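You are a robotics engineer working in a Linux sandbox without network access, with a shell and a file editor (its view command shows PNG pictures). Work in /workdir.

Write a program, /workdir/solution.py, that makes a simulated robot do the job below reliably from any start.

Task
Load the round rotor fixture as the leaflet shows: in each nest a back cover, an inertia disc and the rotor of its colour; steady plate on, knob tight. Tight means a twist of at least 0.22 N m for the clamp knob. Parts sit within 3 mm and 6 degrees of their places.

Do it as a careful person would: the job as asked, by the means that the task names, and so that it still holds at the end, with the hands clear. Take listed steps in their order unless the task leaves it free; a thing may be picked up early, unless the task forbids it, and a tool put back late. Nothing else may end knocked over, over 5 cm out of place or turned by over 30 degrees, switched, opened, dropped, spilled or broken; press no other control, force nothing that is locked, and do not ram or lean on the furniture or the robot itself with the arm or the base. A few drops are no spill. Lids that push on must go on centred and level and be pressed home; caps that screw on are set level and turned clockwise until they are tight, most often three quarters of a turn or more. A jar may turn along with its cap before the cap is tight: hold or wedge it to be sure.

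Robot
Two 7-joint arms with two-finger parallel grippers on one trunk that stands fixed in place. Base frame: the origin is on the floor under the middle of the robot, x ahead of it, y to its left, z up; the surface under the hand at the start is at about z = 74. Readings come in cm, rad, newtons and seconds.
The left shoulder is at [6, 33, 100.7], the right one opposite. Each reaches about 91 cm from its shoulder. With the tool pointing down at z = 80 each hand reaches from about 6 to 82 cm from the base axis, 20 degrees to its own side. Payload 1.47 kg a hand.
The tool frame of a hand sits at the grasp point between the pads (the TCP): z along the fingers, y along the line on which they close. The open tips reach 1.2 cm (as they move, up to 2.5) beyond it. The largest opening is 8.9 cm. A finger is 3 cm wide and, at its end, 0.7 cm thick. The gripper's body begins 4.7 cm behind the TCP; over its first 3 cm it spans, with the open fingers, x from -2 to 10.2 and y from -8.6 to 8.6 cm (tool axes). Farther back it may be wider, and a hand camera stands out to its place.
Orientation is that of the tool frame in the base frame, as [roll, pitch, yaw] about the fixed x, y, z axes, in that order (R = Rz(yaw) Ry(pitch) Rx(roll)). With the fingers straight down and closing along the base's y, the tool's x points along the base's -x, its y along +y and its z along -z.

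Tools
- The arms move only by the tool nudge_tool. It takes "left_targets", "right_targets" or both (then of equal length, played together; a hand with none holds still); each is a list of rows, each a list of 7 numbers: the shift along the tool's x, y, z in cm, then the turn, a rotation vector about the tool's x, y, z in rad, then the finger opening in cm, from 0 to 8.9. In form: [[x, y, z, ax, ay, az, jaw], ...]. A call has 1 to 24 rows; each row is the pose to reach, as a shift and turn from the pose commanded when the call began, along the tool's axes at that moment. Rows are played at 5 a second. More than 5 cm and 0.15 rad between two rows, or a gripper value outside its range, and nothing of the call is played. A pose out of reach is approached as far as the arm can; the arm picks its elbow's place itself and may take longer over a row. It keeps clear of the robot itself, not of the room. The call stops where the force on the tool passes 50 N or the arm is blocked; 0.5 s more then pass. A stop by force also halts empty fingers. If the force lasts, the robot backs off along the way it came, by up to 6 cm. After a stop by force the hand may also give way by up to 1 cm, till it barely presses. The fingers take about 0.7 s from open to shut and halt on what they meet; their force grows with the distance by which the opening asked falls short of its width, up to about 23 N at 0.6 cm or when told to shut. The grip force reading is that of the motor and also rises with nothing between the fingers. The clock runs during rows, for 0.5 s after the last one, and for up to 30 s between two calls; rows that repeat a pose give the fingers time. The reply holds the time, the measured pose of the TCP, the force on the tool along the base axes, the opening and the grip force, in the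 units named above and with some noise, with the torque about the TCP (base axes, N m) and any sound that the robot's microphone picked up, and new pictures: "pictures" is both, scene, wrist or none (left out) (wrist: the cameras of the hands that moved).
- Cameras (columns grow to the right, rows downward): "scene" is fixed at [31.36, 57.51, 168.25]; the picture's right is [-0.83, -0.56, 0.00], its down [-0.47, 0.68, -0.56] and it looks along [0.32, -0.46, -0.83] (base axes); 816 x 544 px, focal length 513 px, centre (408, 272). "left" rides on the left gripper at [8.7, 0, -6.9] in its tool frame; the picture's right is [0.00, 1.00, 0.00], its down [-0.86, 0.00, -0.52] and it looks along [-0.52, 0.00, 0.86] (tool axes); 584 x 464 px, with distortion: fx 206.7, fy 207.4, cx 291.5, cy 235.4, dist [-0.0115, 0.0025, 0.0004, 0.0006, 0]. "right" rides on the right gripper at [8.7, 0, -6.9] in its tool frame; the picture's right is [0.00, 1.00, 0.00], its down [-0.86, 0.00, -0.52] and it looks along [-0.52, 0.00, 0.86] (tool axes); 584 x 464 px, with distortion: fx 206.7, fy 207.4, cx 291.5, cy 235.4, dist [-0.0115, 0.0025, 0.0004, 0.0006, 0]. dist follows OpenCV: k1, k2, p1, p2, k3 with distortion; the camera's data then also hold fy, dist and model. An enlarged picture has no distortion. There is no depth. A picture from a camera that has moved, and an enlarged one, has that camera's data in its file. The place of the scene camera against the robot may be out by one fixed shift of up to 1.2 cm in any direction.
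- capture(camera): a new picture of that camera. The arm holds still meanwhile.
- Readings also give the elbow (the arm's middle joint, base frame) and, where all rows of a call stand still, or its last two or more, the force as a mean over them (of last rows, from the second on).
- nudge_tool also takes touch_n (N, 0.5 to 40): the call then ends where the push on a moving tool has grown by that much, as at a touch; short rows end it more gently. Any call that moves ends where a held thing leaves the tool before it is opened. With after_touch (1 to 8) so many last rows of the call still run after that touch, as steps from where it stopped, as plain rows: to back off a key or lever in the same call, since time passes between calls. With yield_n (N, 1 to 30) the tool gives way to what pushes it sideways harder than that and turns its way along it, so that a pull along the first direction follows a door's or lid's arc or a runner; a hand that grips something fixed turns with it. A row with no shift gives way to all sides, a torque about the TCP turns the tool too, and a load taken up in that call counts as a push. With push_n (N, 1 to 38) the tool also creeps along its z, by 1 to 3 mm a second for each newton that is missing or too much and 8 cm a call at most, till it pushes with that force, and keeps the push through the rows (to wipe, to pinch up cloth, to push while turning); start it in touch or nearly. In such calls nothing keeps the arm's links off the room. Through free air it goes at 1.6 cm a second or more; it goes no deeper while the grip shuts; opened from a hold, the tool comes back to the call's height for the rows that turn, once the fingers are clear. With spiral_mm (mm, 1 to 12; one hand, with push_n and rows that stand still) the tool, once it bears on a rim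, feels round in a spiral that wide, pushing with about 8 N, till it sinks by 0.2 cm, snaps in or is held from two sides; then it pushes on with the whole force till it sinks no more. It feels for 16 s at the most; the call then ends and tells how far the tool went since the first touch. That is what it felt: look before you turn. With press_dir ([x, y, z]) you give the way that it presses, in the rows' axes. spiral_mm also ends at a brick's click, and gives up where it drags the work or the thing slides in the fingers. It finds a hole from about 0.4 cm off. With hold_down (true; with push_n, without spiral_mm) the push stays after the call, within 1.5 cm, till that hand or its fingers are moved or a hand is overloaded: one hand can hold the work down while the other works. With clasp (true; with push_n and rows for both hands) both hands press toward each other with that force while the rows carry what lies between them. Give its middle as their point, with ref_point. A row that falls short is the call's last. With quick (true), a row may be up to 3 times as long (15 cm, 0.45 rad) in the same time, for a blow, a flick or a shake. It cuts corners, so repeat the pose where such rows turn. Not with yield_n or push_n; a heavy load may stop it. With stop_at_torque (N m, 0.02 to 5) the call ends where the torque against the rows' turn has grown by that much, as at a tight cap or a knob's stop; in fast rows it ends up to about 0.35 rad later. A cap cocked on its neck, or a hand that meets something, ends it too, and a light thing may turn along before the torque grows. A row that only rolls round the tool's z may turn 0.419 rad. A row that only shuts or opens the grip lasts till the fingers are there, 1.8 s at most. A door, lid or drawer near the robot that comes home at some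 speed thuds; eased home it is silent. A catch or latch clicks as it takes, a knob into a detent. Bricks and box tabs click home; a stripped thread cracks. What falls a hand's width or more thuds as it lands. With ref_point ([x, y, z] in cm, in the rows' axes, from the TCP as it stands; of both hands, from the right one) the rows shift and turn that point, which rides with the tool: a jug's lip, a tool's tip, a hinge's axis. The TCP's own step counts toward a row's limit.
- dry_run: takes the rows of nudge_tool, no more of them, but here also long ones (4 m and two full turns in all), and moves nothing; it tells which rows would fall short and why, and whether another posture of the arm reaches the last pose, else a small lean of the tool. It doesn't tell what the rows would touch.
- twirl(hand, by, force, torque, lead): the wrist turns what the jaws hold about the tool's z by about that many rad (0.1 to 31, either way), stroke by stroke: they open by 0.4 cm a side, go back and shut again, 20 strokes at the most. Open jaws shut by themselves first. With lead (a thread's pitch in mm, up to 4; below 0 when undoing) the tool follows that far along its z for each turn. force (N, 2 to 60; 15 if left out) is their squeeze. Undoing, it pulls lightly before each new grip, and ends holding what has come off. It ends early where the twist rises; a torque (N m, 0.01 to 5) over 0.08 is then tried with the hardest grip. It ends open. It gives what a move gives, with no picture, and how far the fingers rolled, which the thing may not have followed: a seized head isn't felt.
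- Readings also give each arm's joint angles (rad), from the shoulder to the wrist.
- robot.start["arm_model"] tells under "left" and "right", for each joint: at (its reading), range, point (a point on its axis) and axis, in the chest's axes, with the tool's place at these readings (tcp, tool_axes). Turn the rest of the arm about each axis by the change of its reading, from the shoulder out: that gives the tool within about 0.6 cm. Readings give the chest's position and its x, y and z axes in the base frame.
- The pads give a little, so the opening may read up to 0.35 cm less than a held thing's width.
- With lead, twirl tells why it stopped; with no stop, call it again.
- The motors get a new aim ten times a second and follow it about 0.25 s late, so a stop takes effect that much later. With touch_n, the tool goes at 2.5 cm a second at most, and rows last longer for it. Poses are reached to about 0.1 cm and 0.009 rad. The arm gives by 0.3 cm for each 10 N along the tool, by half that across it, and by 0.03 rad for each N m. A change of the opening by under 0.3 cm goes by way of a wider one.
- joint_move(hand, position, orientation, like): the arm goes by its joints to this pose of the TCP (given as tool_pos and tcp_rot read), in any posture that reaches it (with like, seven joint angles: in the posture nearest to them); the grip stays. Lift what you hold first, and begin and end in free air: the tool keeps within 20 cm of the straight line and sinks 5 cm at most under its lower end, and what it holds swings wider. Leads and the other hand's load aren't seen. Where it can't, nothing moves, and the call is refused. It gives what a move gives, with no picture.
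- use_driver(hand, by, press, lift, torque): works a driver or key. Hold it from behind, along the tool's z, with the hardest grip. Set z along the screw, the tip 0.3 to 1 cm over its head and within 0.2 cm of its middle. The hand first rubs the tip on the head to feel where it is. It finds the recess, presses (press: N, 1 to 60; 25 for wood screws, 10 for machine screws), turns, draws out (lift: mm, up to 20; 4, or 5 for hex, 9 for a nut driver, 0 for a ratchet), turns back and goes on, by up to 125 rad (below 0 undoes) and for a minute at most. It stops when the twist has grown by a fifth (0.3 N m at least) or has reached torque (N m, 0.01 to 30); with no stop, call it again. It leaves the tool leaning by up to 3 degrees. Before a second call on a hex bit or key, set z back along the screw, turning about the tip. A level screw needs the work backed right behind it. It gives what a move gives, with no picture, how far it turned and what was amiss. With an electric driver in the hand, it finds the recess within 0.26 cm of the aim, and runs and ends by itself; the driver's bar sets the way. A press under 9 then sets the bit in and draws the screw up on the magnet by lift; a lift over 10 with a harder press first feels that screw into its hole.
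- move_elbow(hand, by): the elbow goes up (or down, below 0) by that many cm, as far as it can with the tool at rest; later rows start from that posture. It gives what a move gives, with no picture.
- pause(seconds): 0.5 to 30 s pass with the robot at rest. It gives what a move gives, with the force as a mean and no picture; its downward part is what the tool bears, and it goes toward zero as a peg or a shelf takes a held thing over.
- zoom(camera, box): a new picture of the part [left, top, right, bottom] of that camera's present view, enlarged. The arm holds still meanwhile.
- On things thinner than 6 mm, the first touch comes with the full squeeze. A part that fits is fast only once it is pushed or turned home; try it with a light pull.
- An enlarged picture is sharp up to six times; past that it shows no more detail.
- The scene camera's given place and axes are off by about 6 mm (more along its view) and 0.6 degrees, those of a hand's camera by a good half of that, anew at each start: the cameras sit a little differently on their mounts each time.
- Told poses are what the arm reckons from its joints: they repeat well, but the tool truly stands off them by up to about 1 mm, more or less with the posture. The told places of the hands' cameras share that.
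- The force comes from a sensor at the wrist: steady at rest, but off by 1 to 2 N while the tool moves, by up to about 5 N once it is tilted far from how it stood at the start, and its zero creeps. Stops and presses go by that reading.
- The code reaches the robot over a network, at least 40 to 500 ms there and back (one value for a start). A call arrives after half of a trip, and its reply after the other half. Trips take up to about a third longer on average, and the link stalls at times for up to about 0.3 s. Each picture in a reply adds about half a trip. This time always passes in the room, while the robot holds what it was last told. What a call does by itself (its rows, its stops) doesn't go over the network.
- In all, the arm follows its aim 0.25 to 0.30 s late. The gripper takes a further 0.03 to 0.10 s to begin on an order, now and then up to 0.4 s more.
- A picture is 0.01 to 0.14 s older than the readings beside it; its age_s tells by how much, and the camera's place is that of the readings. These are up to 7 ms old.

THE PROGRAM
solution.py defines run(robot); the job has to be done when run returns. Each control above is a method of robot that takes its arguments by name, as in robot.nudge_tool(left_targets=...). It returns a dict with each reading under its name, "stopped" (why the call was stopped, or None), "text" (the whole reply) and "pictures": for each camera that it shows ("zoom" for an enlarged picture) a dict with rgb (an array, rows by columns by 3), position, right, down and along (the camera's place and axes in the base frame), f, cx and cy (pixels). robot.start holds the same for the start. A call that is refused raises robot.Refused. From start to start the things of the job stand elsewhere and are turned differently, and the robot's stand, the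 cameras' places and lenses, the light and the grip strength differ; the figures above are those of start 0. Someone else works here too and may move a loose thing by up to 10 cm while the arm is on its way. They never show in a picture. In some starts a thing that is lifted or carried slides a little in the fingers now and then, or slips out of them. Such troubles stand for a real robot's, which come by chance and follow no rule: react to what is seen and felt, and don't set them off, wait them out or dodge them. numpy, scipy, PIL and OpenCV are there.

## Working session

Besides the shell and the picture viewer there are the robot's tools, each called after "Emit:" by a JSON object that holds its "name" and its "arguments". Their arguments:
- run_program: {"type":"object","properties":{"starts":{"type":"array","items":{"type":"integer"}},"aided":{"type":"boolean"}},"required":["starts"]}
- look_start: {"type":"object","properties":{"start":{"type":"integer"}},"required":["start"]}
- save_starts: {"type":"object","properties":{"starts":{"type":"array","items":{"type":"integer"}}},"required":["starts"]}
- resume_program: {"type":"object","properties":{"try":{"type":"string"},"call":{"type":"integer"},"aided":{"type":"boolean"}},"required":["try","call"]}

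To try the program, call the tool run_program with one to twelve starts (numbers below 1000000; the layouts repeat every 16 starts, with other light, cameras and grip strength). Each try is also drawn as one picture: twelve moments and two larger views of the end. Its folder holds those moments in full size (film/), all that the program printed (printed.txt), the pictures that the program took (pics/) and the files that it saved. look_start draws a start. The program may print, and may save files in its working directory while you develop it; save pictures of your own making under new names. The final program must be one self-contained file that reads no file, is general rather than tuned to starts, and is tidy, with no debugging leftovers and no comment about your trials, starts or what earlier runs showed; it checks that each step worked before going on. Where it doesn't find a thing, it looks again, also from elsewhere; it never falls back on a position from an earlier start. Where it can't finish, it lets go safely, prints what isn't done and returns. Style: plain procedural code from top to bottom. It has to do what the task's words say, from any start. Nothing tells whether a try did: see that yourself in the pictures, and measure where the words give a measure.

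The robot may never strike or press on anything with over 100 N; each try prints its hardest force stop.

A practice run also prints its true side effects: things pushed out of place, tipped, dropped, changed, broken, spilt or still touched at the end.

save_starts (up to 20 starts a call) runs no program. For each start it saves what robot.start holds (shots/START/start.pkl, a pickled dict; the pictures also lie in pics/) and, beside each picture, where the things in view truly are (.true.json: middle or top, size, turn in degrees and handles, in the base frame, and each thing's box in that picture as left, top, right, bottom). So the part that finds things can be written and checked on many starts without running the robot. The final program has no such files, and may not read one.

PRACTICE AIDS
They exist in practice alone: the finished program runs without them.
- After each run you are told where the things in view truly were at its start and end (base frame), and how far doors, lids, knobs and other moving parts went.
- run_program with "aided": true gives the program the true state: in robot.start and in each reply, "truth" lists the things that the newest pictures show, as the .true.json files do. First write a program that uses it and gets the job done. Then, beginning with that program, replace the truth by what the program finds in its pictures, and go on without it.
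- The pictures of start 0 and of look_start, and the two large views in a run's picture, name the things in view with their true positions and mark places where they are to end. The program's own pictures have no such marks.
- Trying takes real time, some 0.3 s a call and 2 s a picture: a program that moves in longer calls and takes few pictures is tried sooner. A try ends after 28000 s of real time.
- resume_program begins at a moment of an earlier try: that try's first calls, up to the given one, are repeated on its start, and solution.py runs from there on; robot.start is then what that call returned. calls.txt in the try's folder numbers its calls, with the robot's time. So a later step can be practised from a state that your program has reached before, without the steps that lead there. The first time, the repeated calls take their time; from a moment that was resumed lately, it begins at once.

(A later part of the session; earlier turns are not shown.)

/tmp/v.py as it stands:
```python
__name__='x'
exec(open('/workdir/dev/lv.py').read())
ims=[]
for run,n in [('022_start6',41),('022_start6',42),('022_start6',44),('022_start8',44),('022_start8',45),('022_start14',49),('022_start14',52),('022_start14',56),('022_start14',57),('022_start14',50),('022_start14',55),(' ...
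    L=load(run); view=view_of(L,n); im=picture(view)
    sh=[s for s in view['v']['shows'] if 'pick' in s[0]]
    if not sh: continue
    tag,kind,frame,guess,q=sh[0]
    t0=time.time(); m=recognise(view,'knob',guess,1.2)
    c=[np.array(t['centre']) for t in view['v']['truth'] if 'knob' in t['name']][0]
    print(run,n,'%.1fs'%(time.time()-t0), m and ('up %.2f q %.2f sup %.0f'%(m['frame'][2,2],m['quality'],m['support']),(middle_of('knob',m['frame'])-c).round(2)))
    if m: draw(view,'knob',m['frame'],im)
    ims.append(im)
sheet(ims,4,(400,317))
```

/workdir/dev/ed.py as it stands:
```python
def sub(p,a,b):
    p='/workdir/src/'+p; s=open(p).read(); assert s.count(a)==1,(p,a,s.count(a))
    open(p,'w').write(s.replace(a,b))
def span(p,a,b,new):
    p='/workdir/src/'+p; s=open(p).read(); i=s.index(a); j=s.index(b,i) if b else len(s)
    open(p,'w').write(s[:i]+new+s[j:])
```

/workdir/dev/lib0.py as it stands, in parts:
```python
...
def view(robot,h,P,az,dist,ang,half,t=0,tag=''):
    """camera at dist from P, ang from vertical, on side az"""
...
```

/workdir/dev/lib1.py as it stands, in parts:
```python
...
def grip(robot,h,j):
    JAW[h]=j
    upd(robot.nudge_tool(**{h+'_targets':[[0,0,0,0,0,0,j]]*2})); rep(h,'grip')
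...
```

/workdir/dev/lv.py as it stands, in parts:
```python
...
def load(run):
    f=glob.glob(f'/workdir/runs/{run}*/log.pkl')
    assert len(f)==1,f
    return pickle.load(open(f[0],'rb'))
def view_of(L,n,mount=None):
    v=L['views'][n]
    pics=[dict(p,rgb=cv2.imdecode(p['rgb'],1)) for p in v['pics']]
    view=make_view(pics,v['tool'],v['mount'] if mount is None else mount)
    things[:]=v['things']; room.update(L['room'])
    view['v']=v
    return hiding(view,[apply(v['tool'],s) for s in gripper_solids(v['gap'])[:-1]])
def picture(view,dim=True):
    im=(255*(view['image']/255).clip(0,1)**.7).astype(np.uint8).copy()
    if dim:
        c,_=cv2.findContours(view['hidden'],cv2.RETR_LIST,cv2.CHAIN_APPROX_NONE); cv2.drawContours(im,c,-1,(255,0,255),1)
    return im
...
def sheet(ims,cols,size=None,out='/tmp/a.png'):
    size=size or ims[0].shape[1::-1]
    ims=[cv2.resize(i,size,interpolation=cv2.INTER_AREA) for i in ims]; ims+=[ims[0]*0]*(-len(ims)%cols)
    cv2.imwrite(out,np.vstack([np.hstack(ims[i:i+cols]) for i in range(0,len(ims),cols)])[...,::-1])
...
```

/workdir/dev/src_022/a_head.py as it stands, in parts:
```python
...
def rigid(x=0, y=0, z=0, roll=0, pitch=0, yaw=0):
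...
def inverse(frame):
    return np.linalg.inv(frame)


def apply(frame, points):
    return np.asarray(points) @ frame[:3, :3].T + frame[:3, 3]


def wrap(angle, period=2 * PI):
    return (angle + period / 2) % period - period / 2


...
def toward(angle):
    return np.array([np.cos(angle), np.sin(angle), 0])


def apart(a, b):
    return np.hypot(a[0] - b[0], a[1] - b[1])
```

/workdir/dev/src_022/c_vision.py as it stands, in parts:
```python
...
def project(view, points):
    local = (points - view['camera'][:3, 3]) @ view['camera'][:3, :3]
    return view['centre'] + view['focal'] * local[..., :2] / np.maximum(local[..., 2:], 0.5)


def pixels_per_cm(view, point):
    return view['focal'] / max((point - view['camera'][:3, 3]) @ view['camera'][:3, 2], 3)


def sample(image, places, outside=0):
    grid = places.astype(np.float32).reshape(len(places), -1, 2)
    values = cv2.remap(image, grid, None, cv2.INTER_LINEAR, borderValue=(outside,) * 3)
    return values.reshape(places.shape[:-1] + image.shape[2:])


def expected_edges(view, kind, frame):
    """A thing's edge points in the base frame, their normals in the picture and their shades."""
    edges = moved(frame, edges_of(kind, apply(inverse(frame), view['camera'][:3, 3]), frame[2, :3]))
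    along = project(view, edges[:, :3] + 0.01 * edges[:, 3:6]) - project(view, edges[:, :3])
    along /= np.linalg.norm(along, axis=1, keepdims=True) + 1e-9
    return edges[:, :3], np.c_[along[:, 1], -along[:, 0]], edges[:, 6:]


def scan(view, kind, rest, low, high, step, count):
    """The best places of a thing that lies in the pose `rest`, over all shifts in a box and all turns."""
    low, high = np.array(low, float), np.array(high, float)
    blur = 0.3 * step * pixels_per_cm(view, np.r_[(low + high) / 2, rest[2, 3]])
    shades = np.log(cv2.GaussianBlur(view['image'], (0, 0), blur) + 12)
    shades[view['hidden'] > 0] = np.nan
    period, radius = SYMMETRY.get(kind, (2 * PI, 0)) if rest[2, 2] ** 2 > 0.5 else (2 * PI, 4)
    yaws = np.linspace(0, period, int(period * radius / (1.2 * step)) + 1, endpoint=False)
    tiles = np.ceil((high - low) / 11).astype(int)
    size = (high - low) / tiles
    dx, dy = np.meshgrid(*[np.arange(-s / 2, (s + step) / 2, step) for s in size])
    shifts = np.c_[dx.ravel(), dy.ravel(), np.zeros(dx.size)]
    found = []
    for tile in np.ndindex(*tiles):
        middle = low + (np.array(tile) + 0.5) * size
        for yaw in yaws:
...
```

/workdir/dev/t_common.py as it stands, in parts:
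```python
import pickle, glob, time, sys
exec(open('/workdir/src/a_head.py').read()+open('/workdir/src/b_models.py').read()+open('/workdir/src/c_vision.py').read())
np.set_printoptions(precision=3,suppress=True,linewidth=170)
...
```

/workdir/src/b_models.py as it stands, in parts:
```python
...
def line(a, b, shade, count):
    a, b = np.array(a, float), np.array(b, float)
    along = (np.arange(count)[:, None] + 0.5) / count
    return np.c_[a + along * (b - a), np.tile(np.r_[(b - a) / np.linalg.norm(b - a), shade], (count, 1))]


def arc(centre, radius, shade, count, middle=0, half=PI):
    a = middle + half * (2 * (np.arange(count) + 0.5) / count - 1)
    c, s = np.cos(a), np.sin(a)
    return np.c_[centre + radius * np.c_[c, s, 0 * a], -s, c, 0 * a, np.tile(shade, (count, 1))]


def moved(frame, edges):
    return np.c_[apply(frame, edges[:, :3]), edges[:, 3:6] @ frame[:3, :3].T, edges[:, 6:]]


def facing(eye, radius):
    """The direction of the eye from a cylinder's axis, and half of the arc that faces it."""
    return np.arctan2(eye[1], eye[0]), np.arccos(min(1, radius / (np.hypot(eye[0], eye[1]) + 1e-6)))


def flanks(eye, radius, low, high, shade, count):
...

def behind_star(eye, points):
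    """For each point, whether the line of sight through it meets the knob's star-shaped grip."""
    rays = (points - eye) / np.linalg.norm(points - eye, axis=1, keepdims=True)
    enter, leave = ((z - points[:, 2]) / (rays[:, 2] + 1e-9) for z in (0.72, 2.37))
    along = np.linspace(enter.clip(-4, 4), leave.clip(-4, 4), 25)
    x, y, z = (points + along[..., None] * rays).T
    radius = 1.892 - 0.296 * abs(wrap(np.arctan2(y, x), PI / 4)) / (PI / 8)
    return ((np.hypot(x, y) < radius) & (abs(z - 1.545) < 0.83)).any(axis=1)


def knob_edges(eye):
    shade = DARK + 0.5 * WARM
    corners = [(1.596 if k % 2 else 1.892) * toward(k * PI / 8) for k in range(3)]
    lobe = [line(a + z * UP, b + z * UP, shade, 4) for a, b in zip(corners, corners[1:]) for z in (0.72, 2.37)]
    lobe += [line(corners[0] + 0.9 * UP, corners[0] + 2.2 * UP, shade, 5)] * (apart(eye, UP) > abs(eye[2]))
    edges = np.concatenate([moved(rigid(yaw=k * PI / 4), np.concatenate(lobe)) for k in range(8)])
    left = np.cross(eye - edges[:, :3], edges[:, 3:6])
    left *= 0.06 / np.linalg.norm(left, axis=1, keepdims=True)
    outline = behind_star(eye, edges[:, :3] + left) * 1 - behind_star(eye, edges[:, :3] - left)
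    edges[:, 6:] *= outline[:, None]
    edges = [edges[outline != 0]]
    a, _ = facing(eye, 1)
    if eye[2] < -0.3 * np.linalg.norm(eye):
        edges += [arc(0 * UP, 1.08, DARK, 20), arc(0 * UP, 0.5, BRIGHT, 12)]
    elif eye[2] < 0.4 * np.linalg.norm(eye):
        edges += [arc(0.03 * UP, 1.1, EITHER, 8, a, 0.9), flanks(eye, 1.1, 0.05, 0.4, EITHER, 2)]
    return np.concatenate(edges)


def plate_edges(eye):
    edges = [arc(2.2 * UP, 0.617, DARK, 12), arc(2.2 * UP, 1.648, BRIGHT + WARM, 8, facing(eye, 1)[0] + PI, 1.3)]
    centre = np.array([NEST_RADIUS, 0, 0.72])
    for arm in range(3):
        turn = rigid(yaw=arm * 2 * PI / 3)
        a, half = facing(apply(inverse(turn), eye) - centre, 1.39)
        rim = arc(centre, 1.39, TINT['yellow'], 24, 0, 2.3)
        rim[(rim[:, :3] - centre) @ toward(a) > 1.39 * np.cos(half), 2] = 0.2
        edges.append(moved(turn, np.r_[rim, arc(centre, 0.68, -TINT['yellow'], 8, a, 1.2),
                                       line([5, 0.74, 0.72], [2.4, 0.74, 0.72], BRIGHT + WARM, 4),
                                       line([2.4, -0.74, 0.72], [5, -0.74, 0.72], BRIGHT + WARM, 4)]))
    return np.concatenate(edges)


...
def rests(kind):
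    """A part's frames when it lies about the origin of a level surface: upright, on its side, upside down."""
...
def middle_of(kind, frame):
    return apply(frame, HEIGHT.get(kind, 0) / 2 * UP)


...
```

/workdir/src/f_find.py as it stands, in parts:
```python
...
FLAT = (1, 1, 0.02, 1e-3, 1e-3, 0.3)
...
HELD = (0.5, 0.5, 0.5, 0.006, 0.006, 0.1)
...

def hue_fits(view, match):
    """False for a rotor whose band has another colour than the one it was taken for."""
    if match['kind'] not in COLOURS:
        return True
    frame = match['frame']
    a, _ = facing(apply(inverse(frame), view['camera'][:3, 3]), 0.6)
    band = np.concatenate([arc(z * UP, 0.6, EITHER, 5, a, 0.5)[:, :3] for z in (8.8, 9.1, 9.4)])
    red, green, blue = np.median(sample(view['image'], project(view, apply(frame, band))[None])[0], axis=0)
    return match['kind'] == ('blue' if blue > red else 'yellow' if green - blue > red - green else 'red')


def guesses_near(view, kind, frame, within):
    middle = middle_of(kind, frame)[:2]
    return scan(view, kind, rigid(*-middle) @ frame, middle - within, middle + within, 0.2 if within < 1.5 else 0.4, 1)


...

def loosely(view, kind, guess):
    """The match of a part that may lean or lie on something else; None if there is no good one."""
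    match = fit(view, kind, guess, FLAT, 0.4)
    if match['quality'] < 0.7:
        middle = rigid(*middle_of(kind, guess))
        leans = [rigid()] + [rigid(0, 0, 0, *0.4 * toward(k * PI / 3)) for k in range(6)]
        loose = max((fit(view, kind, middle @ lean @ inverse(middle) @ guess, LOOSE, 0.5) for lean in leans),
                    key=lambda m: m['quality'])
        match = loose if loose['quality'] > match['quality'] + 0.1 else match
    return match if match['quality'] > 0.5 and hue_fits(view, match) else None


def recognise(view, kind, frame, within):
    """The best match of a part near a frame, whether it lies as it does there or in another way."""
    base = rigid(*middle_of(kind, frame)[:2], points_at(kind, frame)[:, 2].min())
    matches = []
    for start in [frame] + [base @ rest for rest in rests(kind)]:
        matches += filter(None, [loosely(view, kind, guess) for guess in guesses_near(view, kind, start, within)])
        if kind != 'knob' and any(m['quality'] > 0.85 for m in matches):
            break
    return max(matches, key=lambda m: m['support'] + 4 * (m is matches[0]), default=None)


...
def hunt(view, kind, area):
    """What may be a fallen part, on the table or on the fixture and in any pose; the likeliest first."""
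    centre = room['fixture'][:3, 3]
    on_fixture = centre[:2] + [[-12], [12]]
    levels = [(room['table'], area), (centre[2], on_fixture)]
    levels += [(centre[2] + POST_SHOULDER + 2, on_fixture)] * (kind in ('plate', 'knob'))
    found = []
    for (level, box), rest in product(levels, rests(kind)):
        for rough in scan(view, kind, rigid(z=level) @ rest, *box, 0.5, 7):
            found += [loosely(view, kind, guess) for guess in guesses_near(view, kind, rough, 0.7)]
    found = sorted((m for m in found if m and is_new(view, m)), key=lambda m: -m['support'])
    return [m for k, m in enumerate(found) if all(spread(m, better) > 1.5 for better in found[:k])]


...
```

View /tmp/a.png

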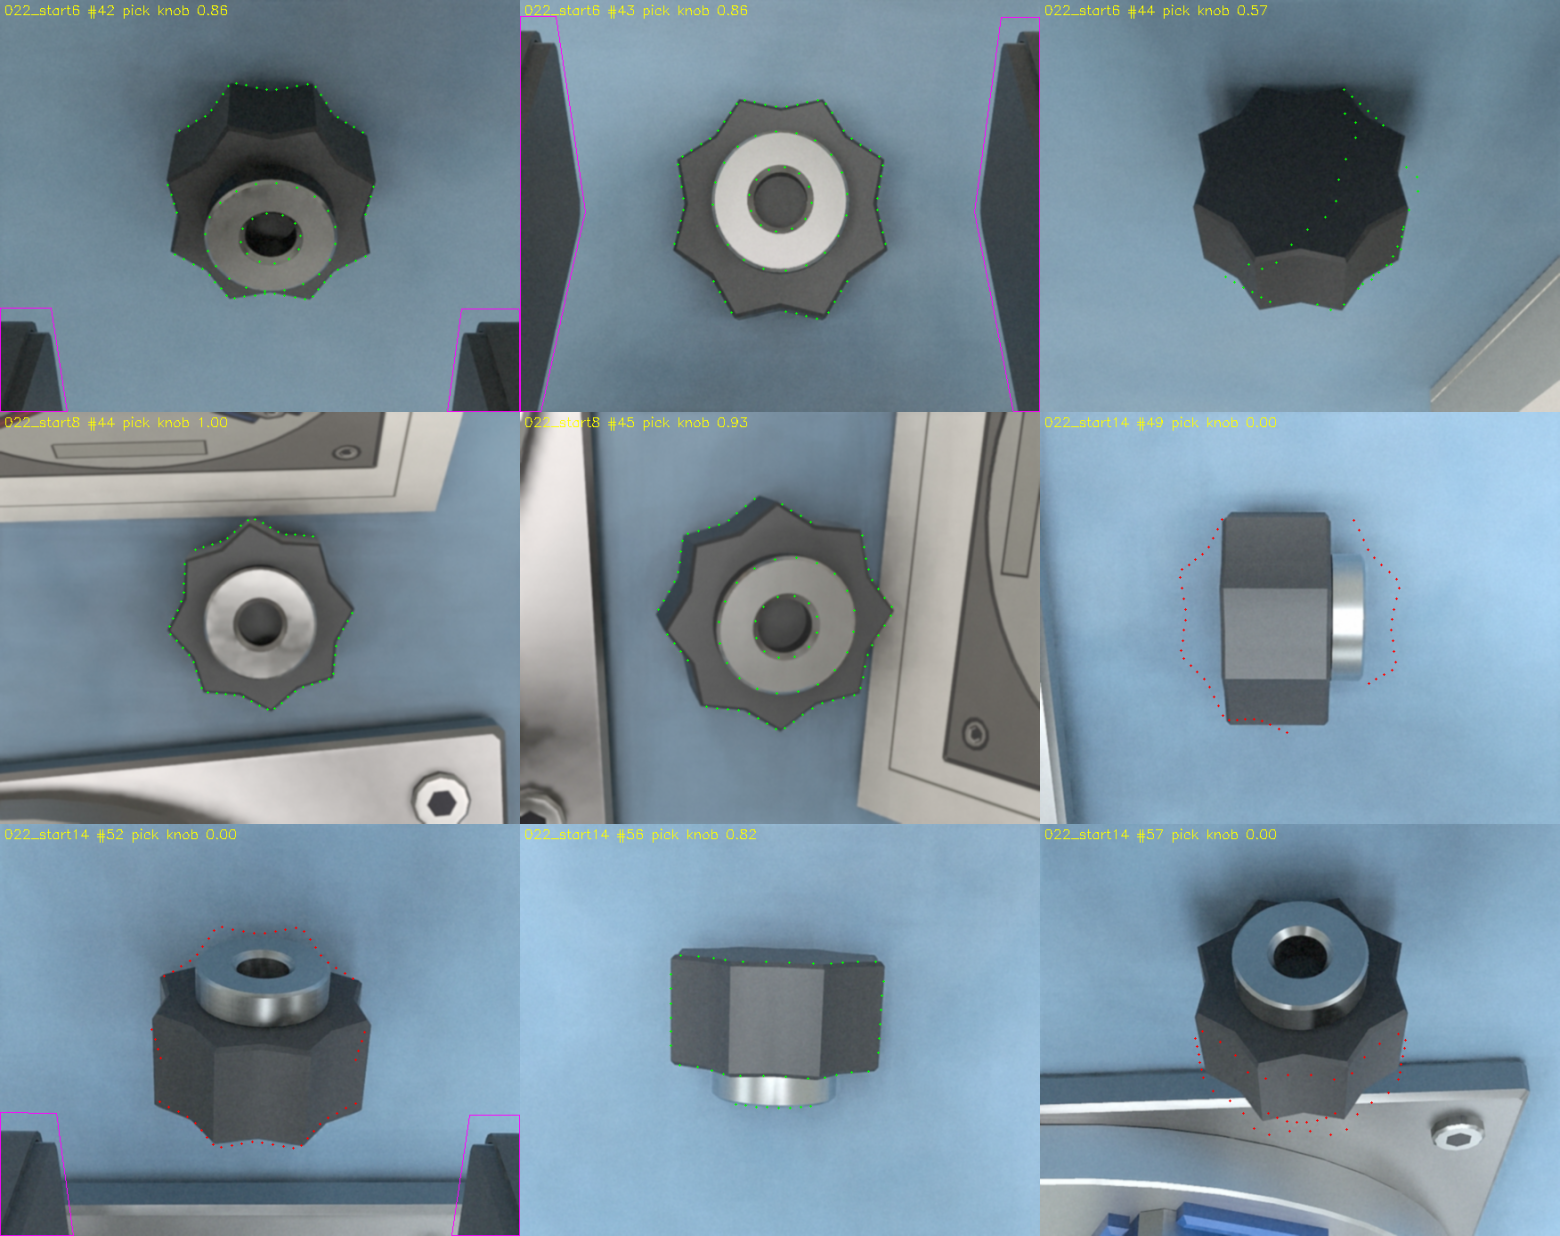

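```bash
cd /workdir; cat > /tmp/e.py <<'EOF'
exec(open('/workdir/dev/ed.py').read())
sub('b_models.py','''    lobe += [line(corners[0] + 0.9 * UP, corners[0] + 2.2 * UP, shade, 5)] * (apart(eye, UP) > abs(eye[2]))
''','''    if apart(eye, UP) > 0.8 * abs(eye[2]):
        lobe.append(line(corners[0] + 0.9 * UP, corners[0] + 2.2 * UP, shade, 5))
''')
EOF
python3 /tmp/e.py; python3 /tmp/v.py
```

```text
022_start6 42 1.1s ('up -1.00 q 0.82 sup 69', array([0.01, 0.03, 0.06]))
022_start6 44 0.9s ('up 0.00 q 0.97 sup 63', array([ 0.06, -0.06,  0.05]))
022_start8 44 0.9s ('up 1.00 q 1.00 sup 81', array([-0.09,  0.04, -0.62]))
022_start8 45 0.9s ('up -1.00 q 0.92 sup 85', array([ 0.01, -0.02,  0.11]))
022_start14 49 1.5s ('up -0.09 q 0.84 sup 65', array([-0.09, -0.07, -0.17]))
022_start14 52 1.8s ('up 0.00 q 0.72 sup 41', array([-0.06,  0.68, -0.02]))
022_start14 56 2.7s ('up 0.00 q 0.65 sup 36', array([-0.1 ,  0.07, -0.03]))
022_start14 57 1.3s ('up 0.00 q 0.91 sup 56', array([-0.03,  0.63, -0.01]))
022_start14 50 1.0s ('up 0.04 q 0.78 sup 51', array([-0.02, -0.05,  0.06]))
022_start14 55 1.3s ('up -0.08 q 0.81 sup 63', array([-0.15, -0.05,  0.36]))
021_start16 44 1.0s ('up 1.00 q 0.97 sup 63', array([-0.03, -0.08,  0.01]))
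```

View /tmp/a.png

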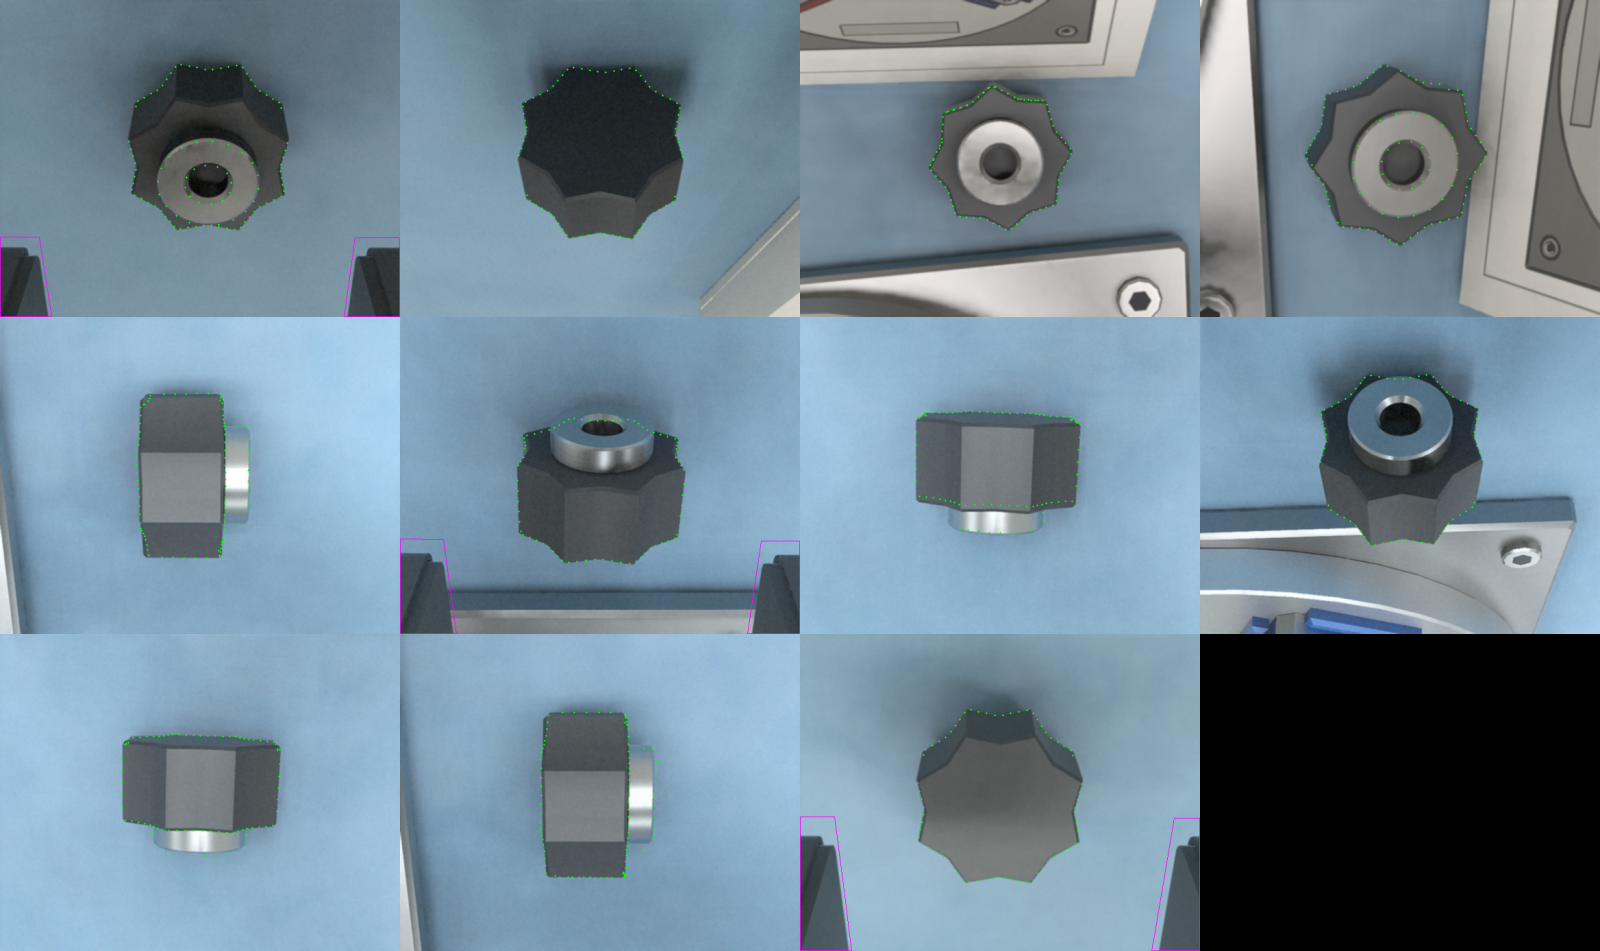

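```bash
cd /workdir; cat > /tmp/v2.py <<'EOF'
__name__='x'
exec(open('/workdir/dev/lv.py').read())
ims=[]
for run,n,flip in [('022_start6',42,0),('022_start6',43,0),('022_start8',44,1),('022_start14',52,1),('022_start14',57,1),('022_start14',56,0)]:
    L=load(run); view=view_of(L,n); im=picture(view)
    tag,kind,frame,guess,q=[s for s in view['v']['shows'] if 'pick' in s[0]][0]
    m=recognise(view,'knob',guess,1.2); f=m['frame']
    if flip: f=f@rigid(z=3.09,pitch=PI)
    m=fit(view,'knob',f,FLAT,.2); f=m['frame']; print(run,n,m['quality'],m['support'])
    c=project(view,middle_of('knob',f)); s=pixels_per_cm(view,f[:3,3]); k=130/s
    A=np.array([[k,0,300-k*c[0]],[0,k,300-k*c[1]]]); im=cv2.warpAffine(im,A,(600,600),flags=cv2.INTER_CUBIC)
    good=apply(f,m['points'])
    for p in expected_edges(view,'knob',f)[0]:
        u=A@np.r_[project(view,p),1]; ok=np.linalg.norm(good-p,axis=1).min()<.02
        cv2.circle(im,tuple(np.round(u).astype(int).tolist()),2,(0,255,0) if ok else (255,0,0),-1)
    ims.append(im)
sheet(ims,3,(500,500))
EOF
python3 /tmp/v2.py
```

```text
022_start6 42 0.8061224489795918 67.6
022_start6 43 0.8899082568807339 89.8
022_start8 44 0.8660714285714286 88.0
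022_start14 52 0.514018691588785 23.8
022_start14 57 0.7217391304347827 63.8
022_start14 56 0.6463414634146342 35.6
```

View /tmp/a.png

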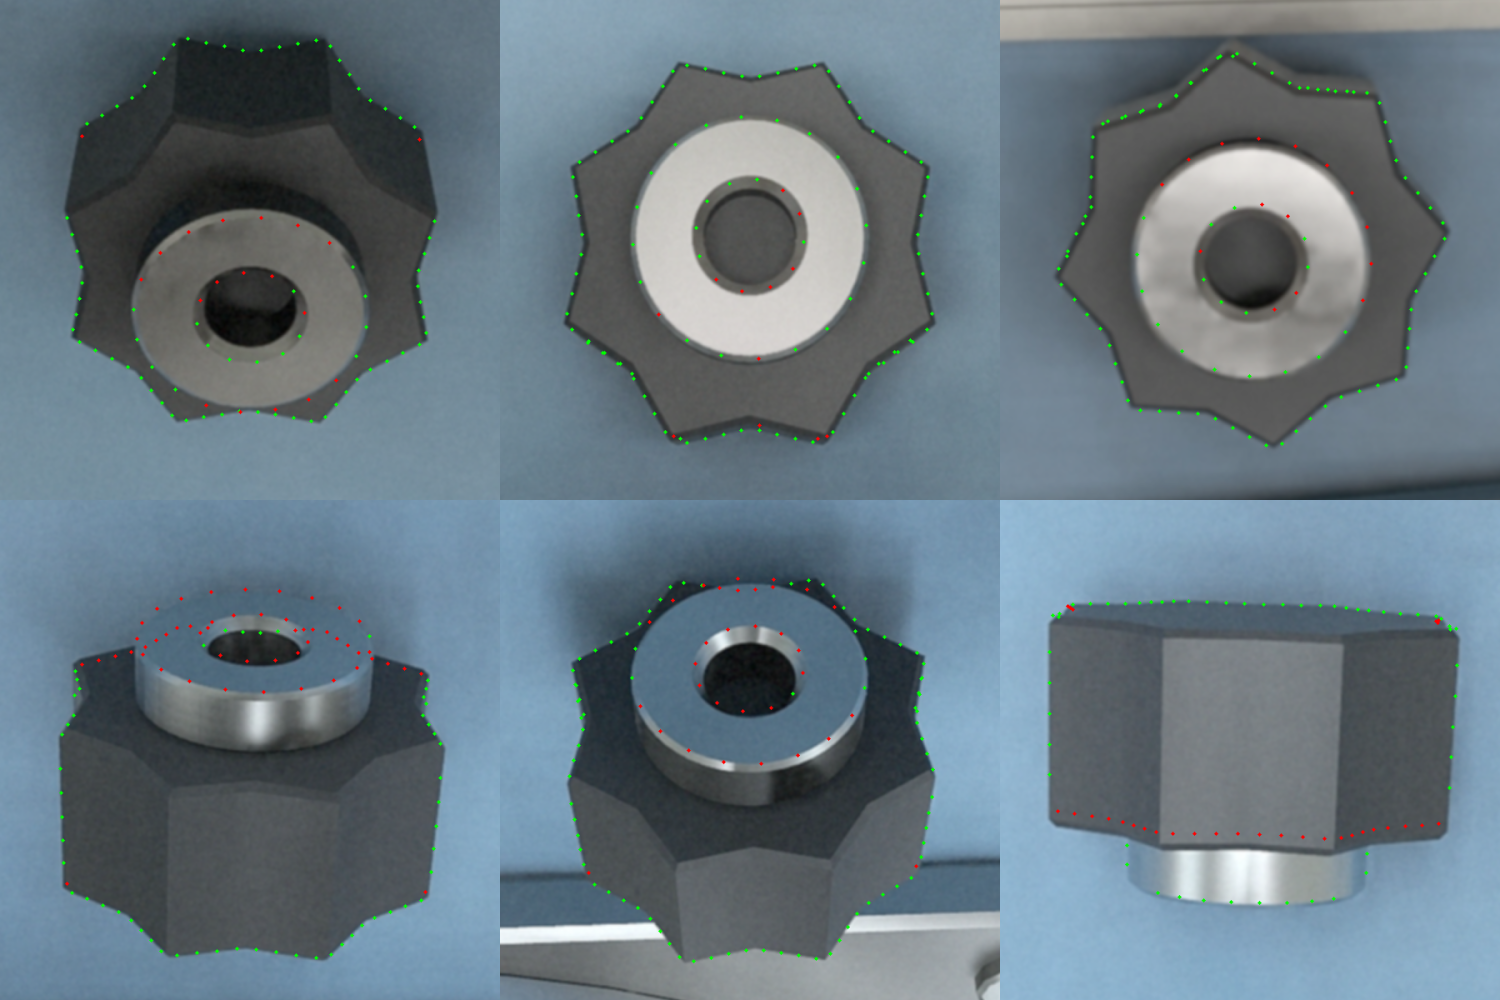

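```bash
cd /workdir; cat > /tmp/e.py <<'EOF'
exec(open('/workdir/dev/ed.py').read())
span('b_models.py','def behind_star(','def plate_edges(','''def behind_star(eye, points, low, high):
    """For each point, whether the line of sight through it meets the knob's star-shaped grip."""
    rays = (points - eye) / np.linalg.norm(points - eye, axis=1, keepdims=True)
    enter, leave = (((z - points[:, 2]) / (rays[:, 2] + 1e-9)).clip(-4, 4) for z in (low, high))
    x, y, z = (points + np.linspace(enter, leave, 25)[..., None] * rays).T
    radius = 1.892 - 0.296 * abs(wrap(np.arctan2(y, x), PI / 4)) / (PI / 8)
    return ((np.hypot(x, y) < radius) & (low - 0.01 < z) & (z < high + 0.01)).any(axis=1)


def knob_edges(eye):
    slope = (eye[2] - 1.5) / (apart(eye, UP) + 1e-6)
    low, high = 0.6 + 0.12 * min(1, abs(slope)), 2.37
    shade = DARK + 0.5 * WARM
    corners = [(1.596 if k % 2 else 1.892) * toward(k * PI / 8) for k in range(3)]
    lobe = [line(a + z * UP, b + z * UP, shade, 4) for a, b in zip(corners, corners[1:]) for z in (low, high)]
    if abs(slope) < 1.2:
        lobe.append(line(corners[0] + 0.9 * UP, corners[0] + 2.2 * UP, shade, 5))
    edges = np.concatenate([moved(rigid(yaw=k * PI / 4), np.concatenate(lobe)) for k in range(8)])
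    points = edges[:, :3]
    left = np.cross(eye - points, edges[:, 3:6])
    left *= 0.04 / np.linalg.norm(left, axis=1, keepdims=True)
    outline = 1 * behind_star(eye, points + left, low, high) - behind_star(eye, points - left, low, high)
    edges[:, 6:] *= outline[:, None]
    a, _ = facing(eye, 1)
    if slope < -0.25:
        past_boss = apart((points + (eye - points) * points[:, 2:] / (points[:, 2:] - eye[2])).T, UP) > 1.15
        return np.r_[edges[(outline != 0) & past_boss], arc(0.04 * UP, 1.09, EITHER, 16), arc(0.06 * UP, 0.43, BRIGHT, 10)]
    if slope < 0.3:
        return np.r_[edges[outline != 0], arc(0.03 * UP, 1.1, EITHER, 8, a, 0.9), flanks(eye, 1.1, 0.05, 0.4, EITHER, 2)]
    return edges[outline != 0]


''')
span('f_find.py','def hue_fits(','def guesses_near(','''def looks_right(view, match):
    """False for a rotor whose band has another colour, and for a knob whose supposed top is not plain."""
    kind, frame = match['kind'], match['frame']
    eye = apply(inverse(frame), view['camera'][:3, 3])
    if kind == 'knob' and eye[2] > 0.3 * np.linalg.norm(eye):
        rings = np.stack([arc(2.4 * UP, radius, EITHER, 12)[:, :3] for radius in (0.2, 0.75, 1.3)])
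        inner, middle, outer = np.log(sample(view['image'], project(view, apply(frame, rings))) @ BRIGHT + 12)
        match['plain'] = np.median(abs(middle - (inner + outer) / 2))  #DBG
        return np.median(abs(middle - (inner + outer) / 2)) < 0.1
    if kind in COLOURS:
        band = np.stack([arc(z * UP, 0.6, EITHER, 5, facing(eye, 1)[0], 0.5)[:, :3] for z in (8.8, 9.1, 9.4)])
        red, green, blue = np.median(sample(view['image'], project(view, apply(frame, band))), axis=(0, 1))
        return kind == ('blue' if blue > red else 'yellow' if green - blue > red - green else 'red')
    return True


''')
import re
p='/workdir/src/f_find.py'; s=open(p).read().replace('hue_fits','looks_right'); open(p,'w').write(s)
EOF
python3 /tmp/e.py; sed -i "s/(middle_of('knob',m\['frame'\])-c).round(2)))/(middle_of('knob',m['frame'])-c).round(2),m.get('plain')))/" /tmp/v.py; python3 /tmp/v.py; cat > /tmp/v3.py <<'EOF'
__name__='x'
exec(open('/workdir/dev/lv.py').read())
import os
for f in sorted(glob.glob('/workdir/runs/019*/log.pkl')+glob.glob('/workdir/runs/022*/log.pkl')):
    L=pickle.load(open(f,'rb')); out=[]
    S=L['states'][min(L['states'])]
    for v in L['views']:
        kn=[t for t in S['things'] if t['kind']=='knob'][0]
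        if v['n']==1:
            view=view_of(L,1,S['hands']['right']['mount']); m=fit(view,'knob',kn['frame'],FLAT,.3); looks_right(view,m); out.append('ov %.2f/%.2f'%(m['quality'],m.get('plain',-1)))
        for tag,kind,fr,guess,q in v['shows']:
            if kind!='knob' or 'hunt' in tag or fr is None or 'start14' in f and '022' in f: continue
            view=view_of(L,v['n']); m=fit(view,'knob',fr,HELD if 'held' in tag else FLAT,.3); looks_right(view,m)
            out.append('%s %.2f(%.2f)/%.2f d%.2f'%(tag[:4],m['quality'],q,m.get('plain',-1),np.linalg.norm(m['frame'][:3,3]-fr[:3,3])))
    print(f.split('/')[3],*out,sep=' | ')
EOF
python3 /tmp/v3.py | cut -c1-250
```

```text
022_start6 42 0.8s ('up -1.00 q 0.89 sup 70', array([0.  , 0.03, 0.04]), None)
022_start6 44 0.8s ('up 0.00 q 0.97 sup 59', array([ 0.06, -0.06,  0.05]), np.float64(0.029931027230098772))
022_start8 44 0.6s ('up -1.00 q 0.72 sup 50', array([-0.01, -0.01,  0.1 ]), None)
022_start8 45 0.6s ('up -1.00 q 0.96 sup 84', array([ 0.01, -0.02,  0.11]), None)
022_start14 49 0.9s ('up -0.05 q 0.90 sup 80', array([-0.07, -0.02, -0.09]), None)
022_start14 52 0.8s ('up -0.00 q 0.82 sup 58', array([-0.07,  0.01, -0.03]), None)
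022_start14 56 0.8s ('up 0.00 q 0.96 sup 73', array([-0.1 ,  0.06, -0.02]), None)
022_start14 57 1.0s ('up 0.97 q 0.53 sup 18', array([ 0.01,  0.23, -0.14]), np.float64(0.03664756993363705))
022_start14 50 1.1s ('up 0.00 q 0.83 sup 57', array([-0.04, -0.03, -0.2 ]), None)
022_start14 55 1.2s ('up -0.00 q 0.81 sup 61', array([-0.09,  0.07, -0.03]), None)
021_start16 44 1.0s ('up 1.00 q 1.00 sup 62', array([-0.03, -0.08,  0.01]), np.float64(0.025791799458023235))
019_start12 | ov 1.00/0.00 | pick 1.00(0.96)/0.01 d0.07 | held 1.00(1.00)/0.04 d0.01 | plac 0.72(0.73)/0.01 d0.02
019_start13 | ov 1.00/0.01 | pick 0.97(0.98)/0.04 d0.01 | held 1.00(1.00)/0.04 d0.00 | plac 0.70(0.66)/0.02 d0.01
019_start14 | ov 0.98/0.01 | pick 0.97(0.98)/0.02 d0.00 | held 1.00(1.00)/0.03 d0.00 | plac 0.74(0.73)/0.02 d0.00
019_start15 | ov 0.97/0.01 | pick 1.00(1.00)/0.05 d0.05 | held 1.00(1.00)/0.08 d0.00 | plac 0.74(0.73)/0.02 d0.01
019_start16 | ov 0.97/0.01
019_start17 | ov 0.98/0.00 | pick 0.95(0.96)/0.01 d0.02 | held 1.00(1.00)/0.02 d0.00 | plac 0.73(0.72)/0.01 d0.00
019_start19 | ov 0.87/0.00 | pick 0.95(0.98)/0.04 d0.02 | held 1.00(1.00)/0.03 d0.01 | plac 0.75(0.75)/0.02 d0.01
019_start20 | ov 0.94/0.01 | pick 0.94(0.93)/0.02 d0.01 | held 1.00(1.00)/0.02 d0.01 | plac 0.71(0.70)/0.01 d0.02
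019_start21 | ov 0.92/0.01 | pick 0.92(0.93)/0.02 d0.00 | held 1.00(1.00)/0.05 d0.01 | plac 0.73(0.72)/0.03 d0.01
019_start25 | ov 0.97/0.01 | pick 0.97(1.00)/0.03 d0.02 | held 1.00(1.00)/0.05 d0.02 | plac 0.68(0.66)/0.01 d0.02
022_start1 | ov 0.97/0.00 | pick 0.90(0.93)/0.01 d0.00 | pick 0.86(0.90)/0.01 d0.02 | pick 0.97(0.96)/0.02 d0.01 | pick 0.99(0.98)/0.02 d0.00 | pick 0.98(1.00)/0.03 d0.01 | held 0.99(1.00)/0.04 d0.01 | plac 0.69(0.68)/0.01 d0.01
022_start13 | ov 0.98/0.01 | pick 0.97(0.98)/0.06 d0.04 | pick 0.97(1.00)/0.03 d0.03 | held 1.00(1.00)/0.03 d0.00 | plac 0.69(0.73)/0.01 d0.01
022_start14 | ov 1.00/0.01
022_start15 | ov 0.97/0.02
022_start18 | ov 0.95/0.00 | pick 0.94(0.96)/0.05 d0.02 | pick 0.93(0.91)/-1.00 d0.03 | pick 0.88(0.92)/-1.00 d0.03 | pick 0.92(0.94)/-1.00 d0.03 | pick 0.91(0.86)/-1.00 d0.03 | pick 0.90(0.86)/-1.00 d0.04 | pick 0.93(0.86)/-1.00 d0.03 | pick 0.94(0.
022_start3 | ov 0.91/0.00
022_start4 | ov 0.95/0.01 | pick 0.95(0.96)/0.01 d0.01 | pick 0.98(1.00)/0.03 d0.01 | held 1.00(1.00)/0.02 d0.00 | plac 0.70(0.68)/0.01 d0.02
022_start6 | ov 0.98/0.01 | pick 0.97(1.00)/0.02 d0.00 | pick 0.93(0.86)/-1.00 d0.02 | pick 0.97(0.86)/-1.00 d0.03 | pick 0.41(0.57)/0.02 d0.20
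022_start7 | ov 1.00/0.00 | pick 0.98(1.00)/0.02 d0.02 | held 1.00(1.00)/0.02 d0.00 | plac 0.74(0.77)/0.03 d0.02
022_start8 | ov 1.00/0.01 | pick 0.95(0.97)/0.01 d0.02 | pick 0.74(1.00)/0.93 d0.00 | pick 0.96(0.93)/-1.00 d0.03
```

```bash
cd /workdir; cat > /tmp/e.py <<'EOF'
exec(open('/workdir/dev/ed.py').read())
sub('f_find.py','''        match['plain'] = np.median(abs(middle - (inner + outer) / 2))  #DBG
        return np.median(abs(middle - (inner + outer) / 2)) < 0.1''','''        return np.median(abs(middle - (inner + outer) / 2)) < 0.2''')
sub('c_vision.py','''if rest[2, 2] ** 2 > 0.5 else (2 * PI, 4)
    yaws = np.linspace(0, period, int(period * radius / (1.2 * step)) + 1, endpoint=False)''','''if rest[2, 2] ** 2 > 0.5 else (PI, 4)
    yaws = wrap(np.linspace(0, period, int(period * radius / (1.2 * step)) + 1, endpoint=False), period)''')
sub('c_vision.py','over all shifts in a box and all turns."""','''over all shifts in a box and all turns.

    A thing on its side is turned by no more than a quarter turn either way.
    """''')
sub('f_find.py','def loosely(','''def fallen_poses(kind):
    """The poses in which a part that fell is looked for."""
    poses = rests(kind) + [rigid(yaw=PI) @ rest for rest in rests(kind) if abs(rest[2, 2]) < 0.5 and kind != 'disc']
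    return poses + [rigid(z=0.4)] * (kind in COLOURS)


def loosely(''')
sub('f_find.py','base @ rest for rest in rests(kind)]','base @ rest for rest in fallen_poses(kind)]')
sub('f_find.py','product(levels, rests(kind))','product(levels, fallen_poses(kind))')
EOF
python3 /tmp/e.py; python3 /tmp/v.py | cut -c1-90; sed -n '/NOTE dropped disc/,/plan blue/p' runs/022_start4/trace.txt | grep -v " go \|seen \|checkp\|base \|line up" | cut -c1-150
```

```text
022_start6 42 1.3s ('up -1.00 q 0.89 sup 70', array([0.  , 0.03, 0.04]), None)
022_start6 44 1.0s ('up 0.00 q 0.97 sup 59', array([ 0.06, -0.06,  0.05]), None)
022_start8 44 1.1s ('up -1.00 q 0.72 sup 50', array([-0.01, -0.01,  0.1 ]), None)
022_start8 45 1.2s ('up -1.00 q 0.96 sup 84', array([ 0.01, -0.02,  0.11]), None)
022_start14 49 1.6s ('up -0.05 q 0.90 sup 80', array([-0.07, -0.02, -0.09]), None)
022_start14 52 1.1s ('up -0.00 q 0.82 sup 58', array([-0.07,  0.01, -0.03]), None)
022_start14 56 1.0s ('up 0.00 q 0.96 sup 73', array([-0.1 ,  0.06, -0.02]), None)
022_start14 57 1.2s ('up -0.00 q 0.86 sup 60', array([-0.06, -0.12,  0.06]), None)
022_start14 50 1.2s ('up 0.01 q 0.97 sup 76', array([-0.03, -0.  ,  0.03]), None)
022_start14 55 1.1s ('up -0.00 q 0.81 sup 61', array([-0.09,  0.07, -0.03]), None)
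021_start16 44 1.3s ('up 1.00 q 1.00 sup 62', array([-0.03, -0.08,  0.01]), None)
279 NOTE dropped disc share 1.00 at [55.2  6.2 79.8] fixture [58.5  0.5 76.7]
291   #23 hunt disc q 0.57 at [50.25  2.14 78.79] off [-0.  0. -0.] [ 0. -0.  0.] ERR [-7.14 -5.05 -0.18]
291   #23 hunt disc q 0.52 at [58.78 -0.78 75.99] off [0. 0. 0.] [-0. -0.  0.] ERR [-5.83 -0.9  -2.6 ]
291   #23 hunt disc q 0.52 at [48.45  2.12 80.7 ] off [-0.  0.  0.] [-0. -0.  0.] ERR [-7.58 -5.08  1.42]
311   #24 hunt disc q 0.66 at [56.98  5.92 76.68] off [0. 0. 0.] [ 0.  0. -0.] ERR [ 0.28 -1.28 -1.72]
311   #24 hunt disc q 0.72 at [58.53 -1.29 78.78] off [0. 0. 0.] [-0. -0. -0.] ERR [-5.99 -1.63  0.18]
311   #24 hunt disc q 0.52 at [55.64 -8.28 74.08] off [ 0. -0.  0.] [-0.  0.  0.] ERR [-9.56 -8.78 -3.82]
311   #24 hunt disc q 0.60 at [58.59 -1.68 76.18] off [0. 0. 0.] [0. 0. 0.] ERR [-5.92 -2.06 -2.42]
348   #25 hunt disc q 0.74 at [57.    9.05 76.78] off [-0. -0.  0.] [ 0.  0. -0.] ERR [ 0.32  1.88 -1.62]
384   #26 pick disc NOT FOUND
390   #27 pick disc NOT FOUND
390   #25 hunt disc q 0.64 at [57.47 11.98 74.08] off [-0.  0.  0.] [-0. -0.  0.] ERR [ 0.77  4.78 -4.32]
390   #25 hunt disc q 0.77 at [59.53  0.51 78.78] off [0. 0. 0.] [ 0.  0. -0.] ERR [-6.36  0.16  0.18]
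390   #25 hunt disc q 0.76 at [60.87  6.1  78.78] off [ 0. -0.  0.] [-0. -0.  0.] ERR [ 3.49 -0.94 -0.32]
408   #28 hunt disc q 0.74 at [57.65  7.68 77.38] off [-0.  0.  0.] [-0.  0. -0.] ERR [ 0.71  0.37 -1.07]
428   #29 pick disc q 0.92 at [56.5   7.22 78.25] off [-0.76 -0.26  1.27] [-0.165  0.435 -0.037] ERR [-0.14  0.03 -0.15]
434   #30 pick disc q 0.99 at [56.65  7.27 78.42] off [-0.57 -0.19  1.37] [-0.143  0.378 -0.027] ERR [-0.04  0.06  0.02]
434   #28 hunt disc q 0.60 at [66.43 10.23 75.81] off [-0.  0.  0.] [-0. -0.  0.] ERR [ 2.24 -6.8   1.31]
434   #28 hunt disc q 0.51 at [60.08  1.04 76.45] off [ 0. -0.  0.] [-0.  0.  0.] ERR [-5.29 -0.14 -2.15]
434   #28 hunt disc q 0.56 at [57.72  7.72 76.39] off [ 0. -0.  0.] [ 0.  0. -0.] ERR [ 1.62  0.87 -2.8 ]
434 === plan disc 1 right [56.367  7.538 81.4    3.141 -0.021  2.389] direct True cost 1.5 theta 0.00
448   #31 pick disc q 0.84 at [56.73  7.24 78.42] off [ 0.08 -0.03  0.  ] [ 0.005 -0.01  -0.   ] ERR [0.03 0.03 0.02]
453 gripped disc right gap 4.16 err [-0.003 -0.019 -0.071] [1.1, 0.4, -0.7]
459   #32 held disc q 0.92 at [55.17  6.33 79.9 ] off [0.03 0.01 0.14] [0.006 0.009 0.   ] ERR [-0.02  0.03  0.2 ]
465 lower disc 0 [0.075 0.028 0.088] [0.6, 0.5, 0.0] 4.16
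469   #33 placed disc q 0.91 at [55.27  6.1  77.98] off [-0.01 -0.06  0.  ] [ 0. -0. -0.] ERR [-0.03  0.    0.08]
469 === plan disc 2 left [64.497 17.557 77.052  3.142  0.    -0.169] direct True cost -0.6 theta 0.00
483   #34 pick disc q 1.00 at [64.14 17.67 74.08] off [ 0.08  0.05 -0.  ] [0. 0. 0.] ERR [-0.06 -0.03  0.08]
489 gripped disc left gap 4.16 err [ 0.034 -0.014 -0.05 ] [0.0, 0.0, -0.1]
498   #35 held disc q 0.87 at [55.18 -5.19 79.78] off [-0.02 -0.01 -0.02] [0.    0.004 0.   ] ERR [-0.02  0.01  0.08]
504 lower disc 0 [ 0.051 -0.039 -0.   ] [-0.3, -0.2, 0.0] 4.16
509   #36 placed disc q 0.90 at [55.26 -5.25 77.98] off [0.04 0.03 0.  ] [-0. -0. -0.] ERR [-0.04  0.05  0.08]
509 === plan yellow 0 right [ 69.782 -22.043  84.524   3.142  -0.      0.744] direct True cost -0.1 theta 0.00
522   #37 pick yellow q 0.95 at [ 69.71 -22.09  74.68] off [-0.07 -0.05  0.  ] [ 0. -0. -0.] ERR [0.01 0.01 0.13]
528 gripped yellow right gap 1.2 err [-0.007 -0.026 -0.025] [0.6, 0.0, -0.6]
536   #38 held yellow q 0.94 at [65.01  0.54 83.86] off [-0.04  0.05 -0.05] [ 0.001 -0.003 -0.   ] ERR [0.   0.02 0.11]
550 lower yellow 0 [-0.021 -0.017  0.003] [1.3, 0.3, -2.2] 1.2
554   #39 placed yellow q 0.98 at [65.15  0.58 77.08] off [-0.03  0.    0.01] [-0.    -0.001 -0.   ] ERR [-0.05  0.08  0.13]
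554 === plan red 1 right [ 70.296 -34.031  84.524   3.142  -0.     -0.744] direct True cost -1.5 theta 0.00
561   #40 pick red q 0.95 at [ 70.19 -34.09  74.68] off [-0.11 -0.06  0.  ] [-0. -0.  0.] ERR [-0.02  0.01  0.13]
568 gripped red right gap 1.2 err [ 0.078  0.041 -0.009] [0.9, 0.0, -0.5]
577 NOTE dropped red share 0.90 at [55.   3.9 85.4] fixture [58.5  0.5 76.7]
588   #41 hunt red q 0.72 at [57.53  9.81 77.  ] off [-0.  0. -0.] [-0.  0. -0.] ERR [-0.05  0.17 -0.5 ]
696   #44 hunt red q 0.81 at [57.82  9.83 76.99] off [0. 0. 0.] [-0. -0.  0.] ERR [ 0.17  0.2  -0.48]
721   #45 pick red q 0.91 at [57.53  9.62 77.68] off [-0.5   0.47 -0.36] [0.016 0.014 0.   ] ERR [-0.05 -0.04  0.1 ]
727   #46 pick red q 0.71 at [57.6   9.56 77.2 ] off [-0.06  0.26 -0.31] [ 0.006 -0.007 -0.   ] ERR [-0.   -0.06 -0.25]
727 === plan red 1 left [57.302 19.961 77.424  3.302 -0.862 -1.668] direct True cost 3.2 theta 0.96
745   #47 pick red q 0.71 at [57.45  9.59 77.27] off [ 0.41 -0.09  0.08] [ 0.006 -0.023 -0.   ] ERR [-0.05 -0.03 -0.2 ]
752 gripped red left gap 1.2 err [ 0.027 -0.041 -0.001] [-0.2, 0.4, -1.5]
763   #48 held red q 0.84 at [55.4   6.49 83.81] off [ 0.35  0.02 -0.07] [ 0. -0. -0.] ERR [0.09 0.07 0.06]
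766   #49 held red q 0.84 at [55.21  6.13 83.86] off [-0.04  0.01 -0.01] [ 0.    -0.001  0.   ] ERR [0.01 0.   0.01]
780 lower red 0 [ 0.011  0.043 -0.026] [-1.1, 1.3, -0.9] 1.2
785   #50 placed red q 0.91 at [55.19  6.18 77.08] off [ 0.05  0.04 -0.  ] [0. 0. 0.] ERR [-0.01  0.08  0.13]
785 === plan blue 2 right [ 69.966 -28.096  85.525   3.142  -0.      0.091] direct True cost -1.4 theta 0.00
```

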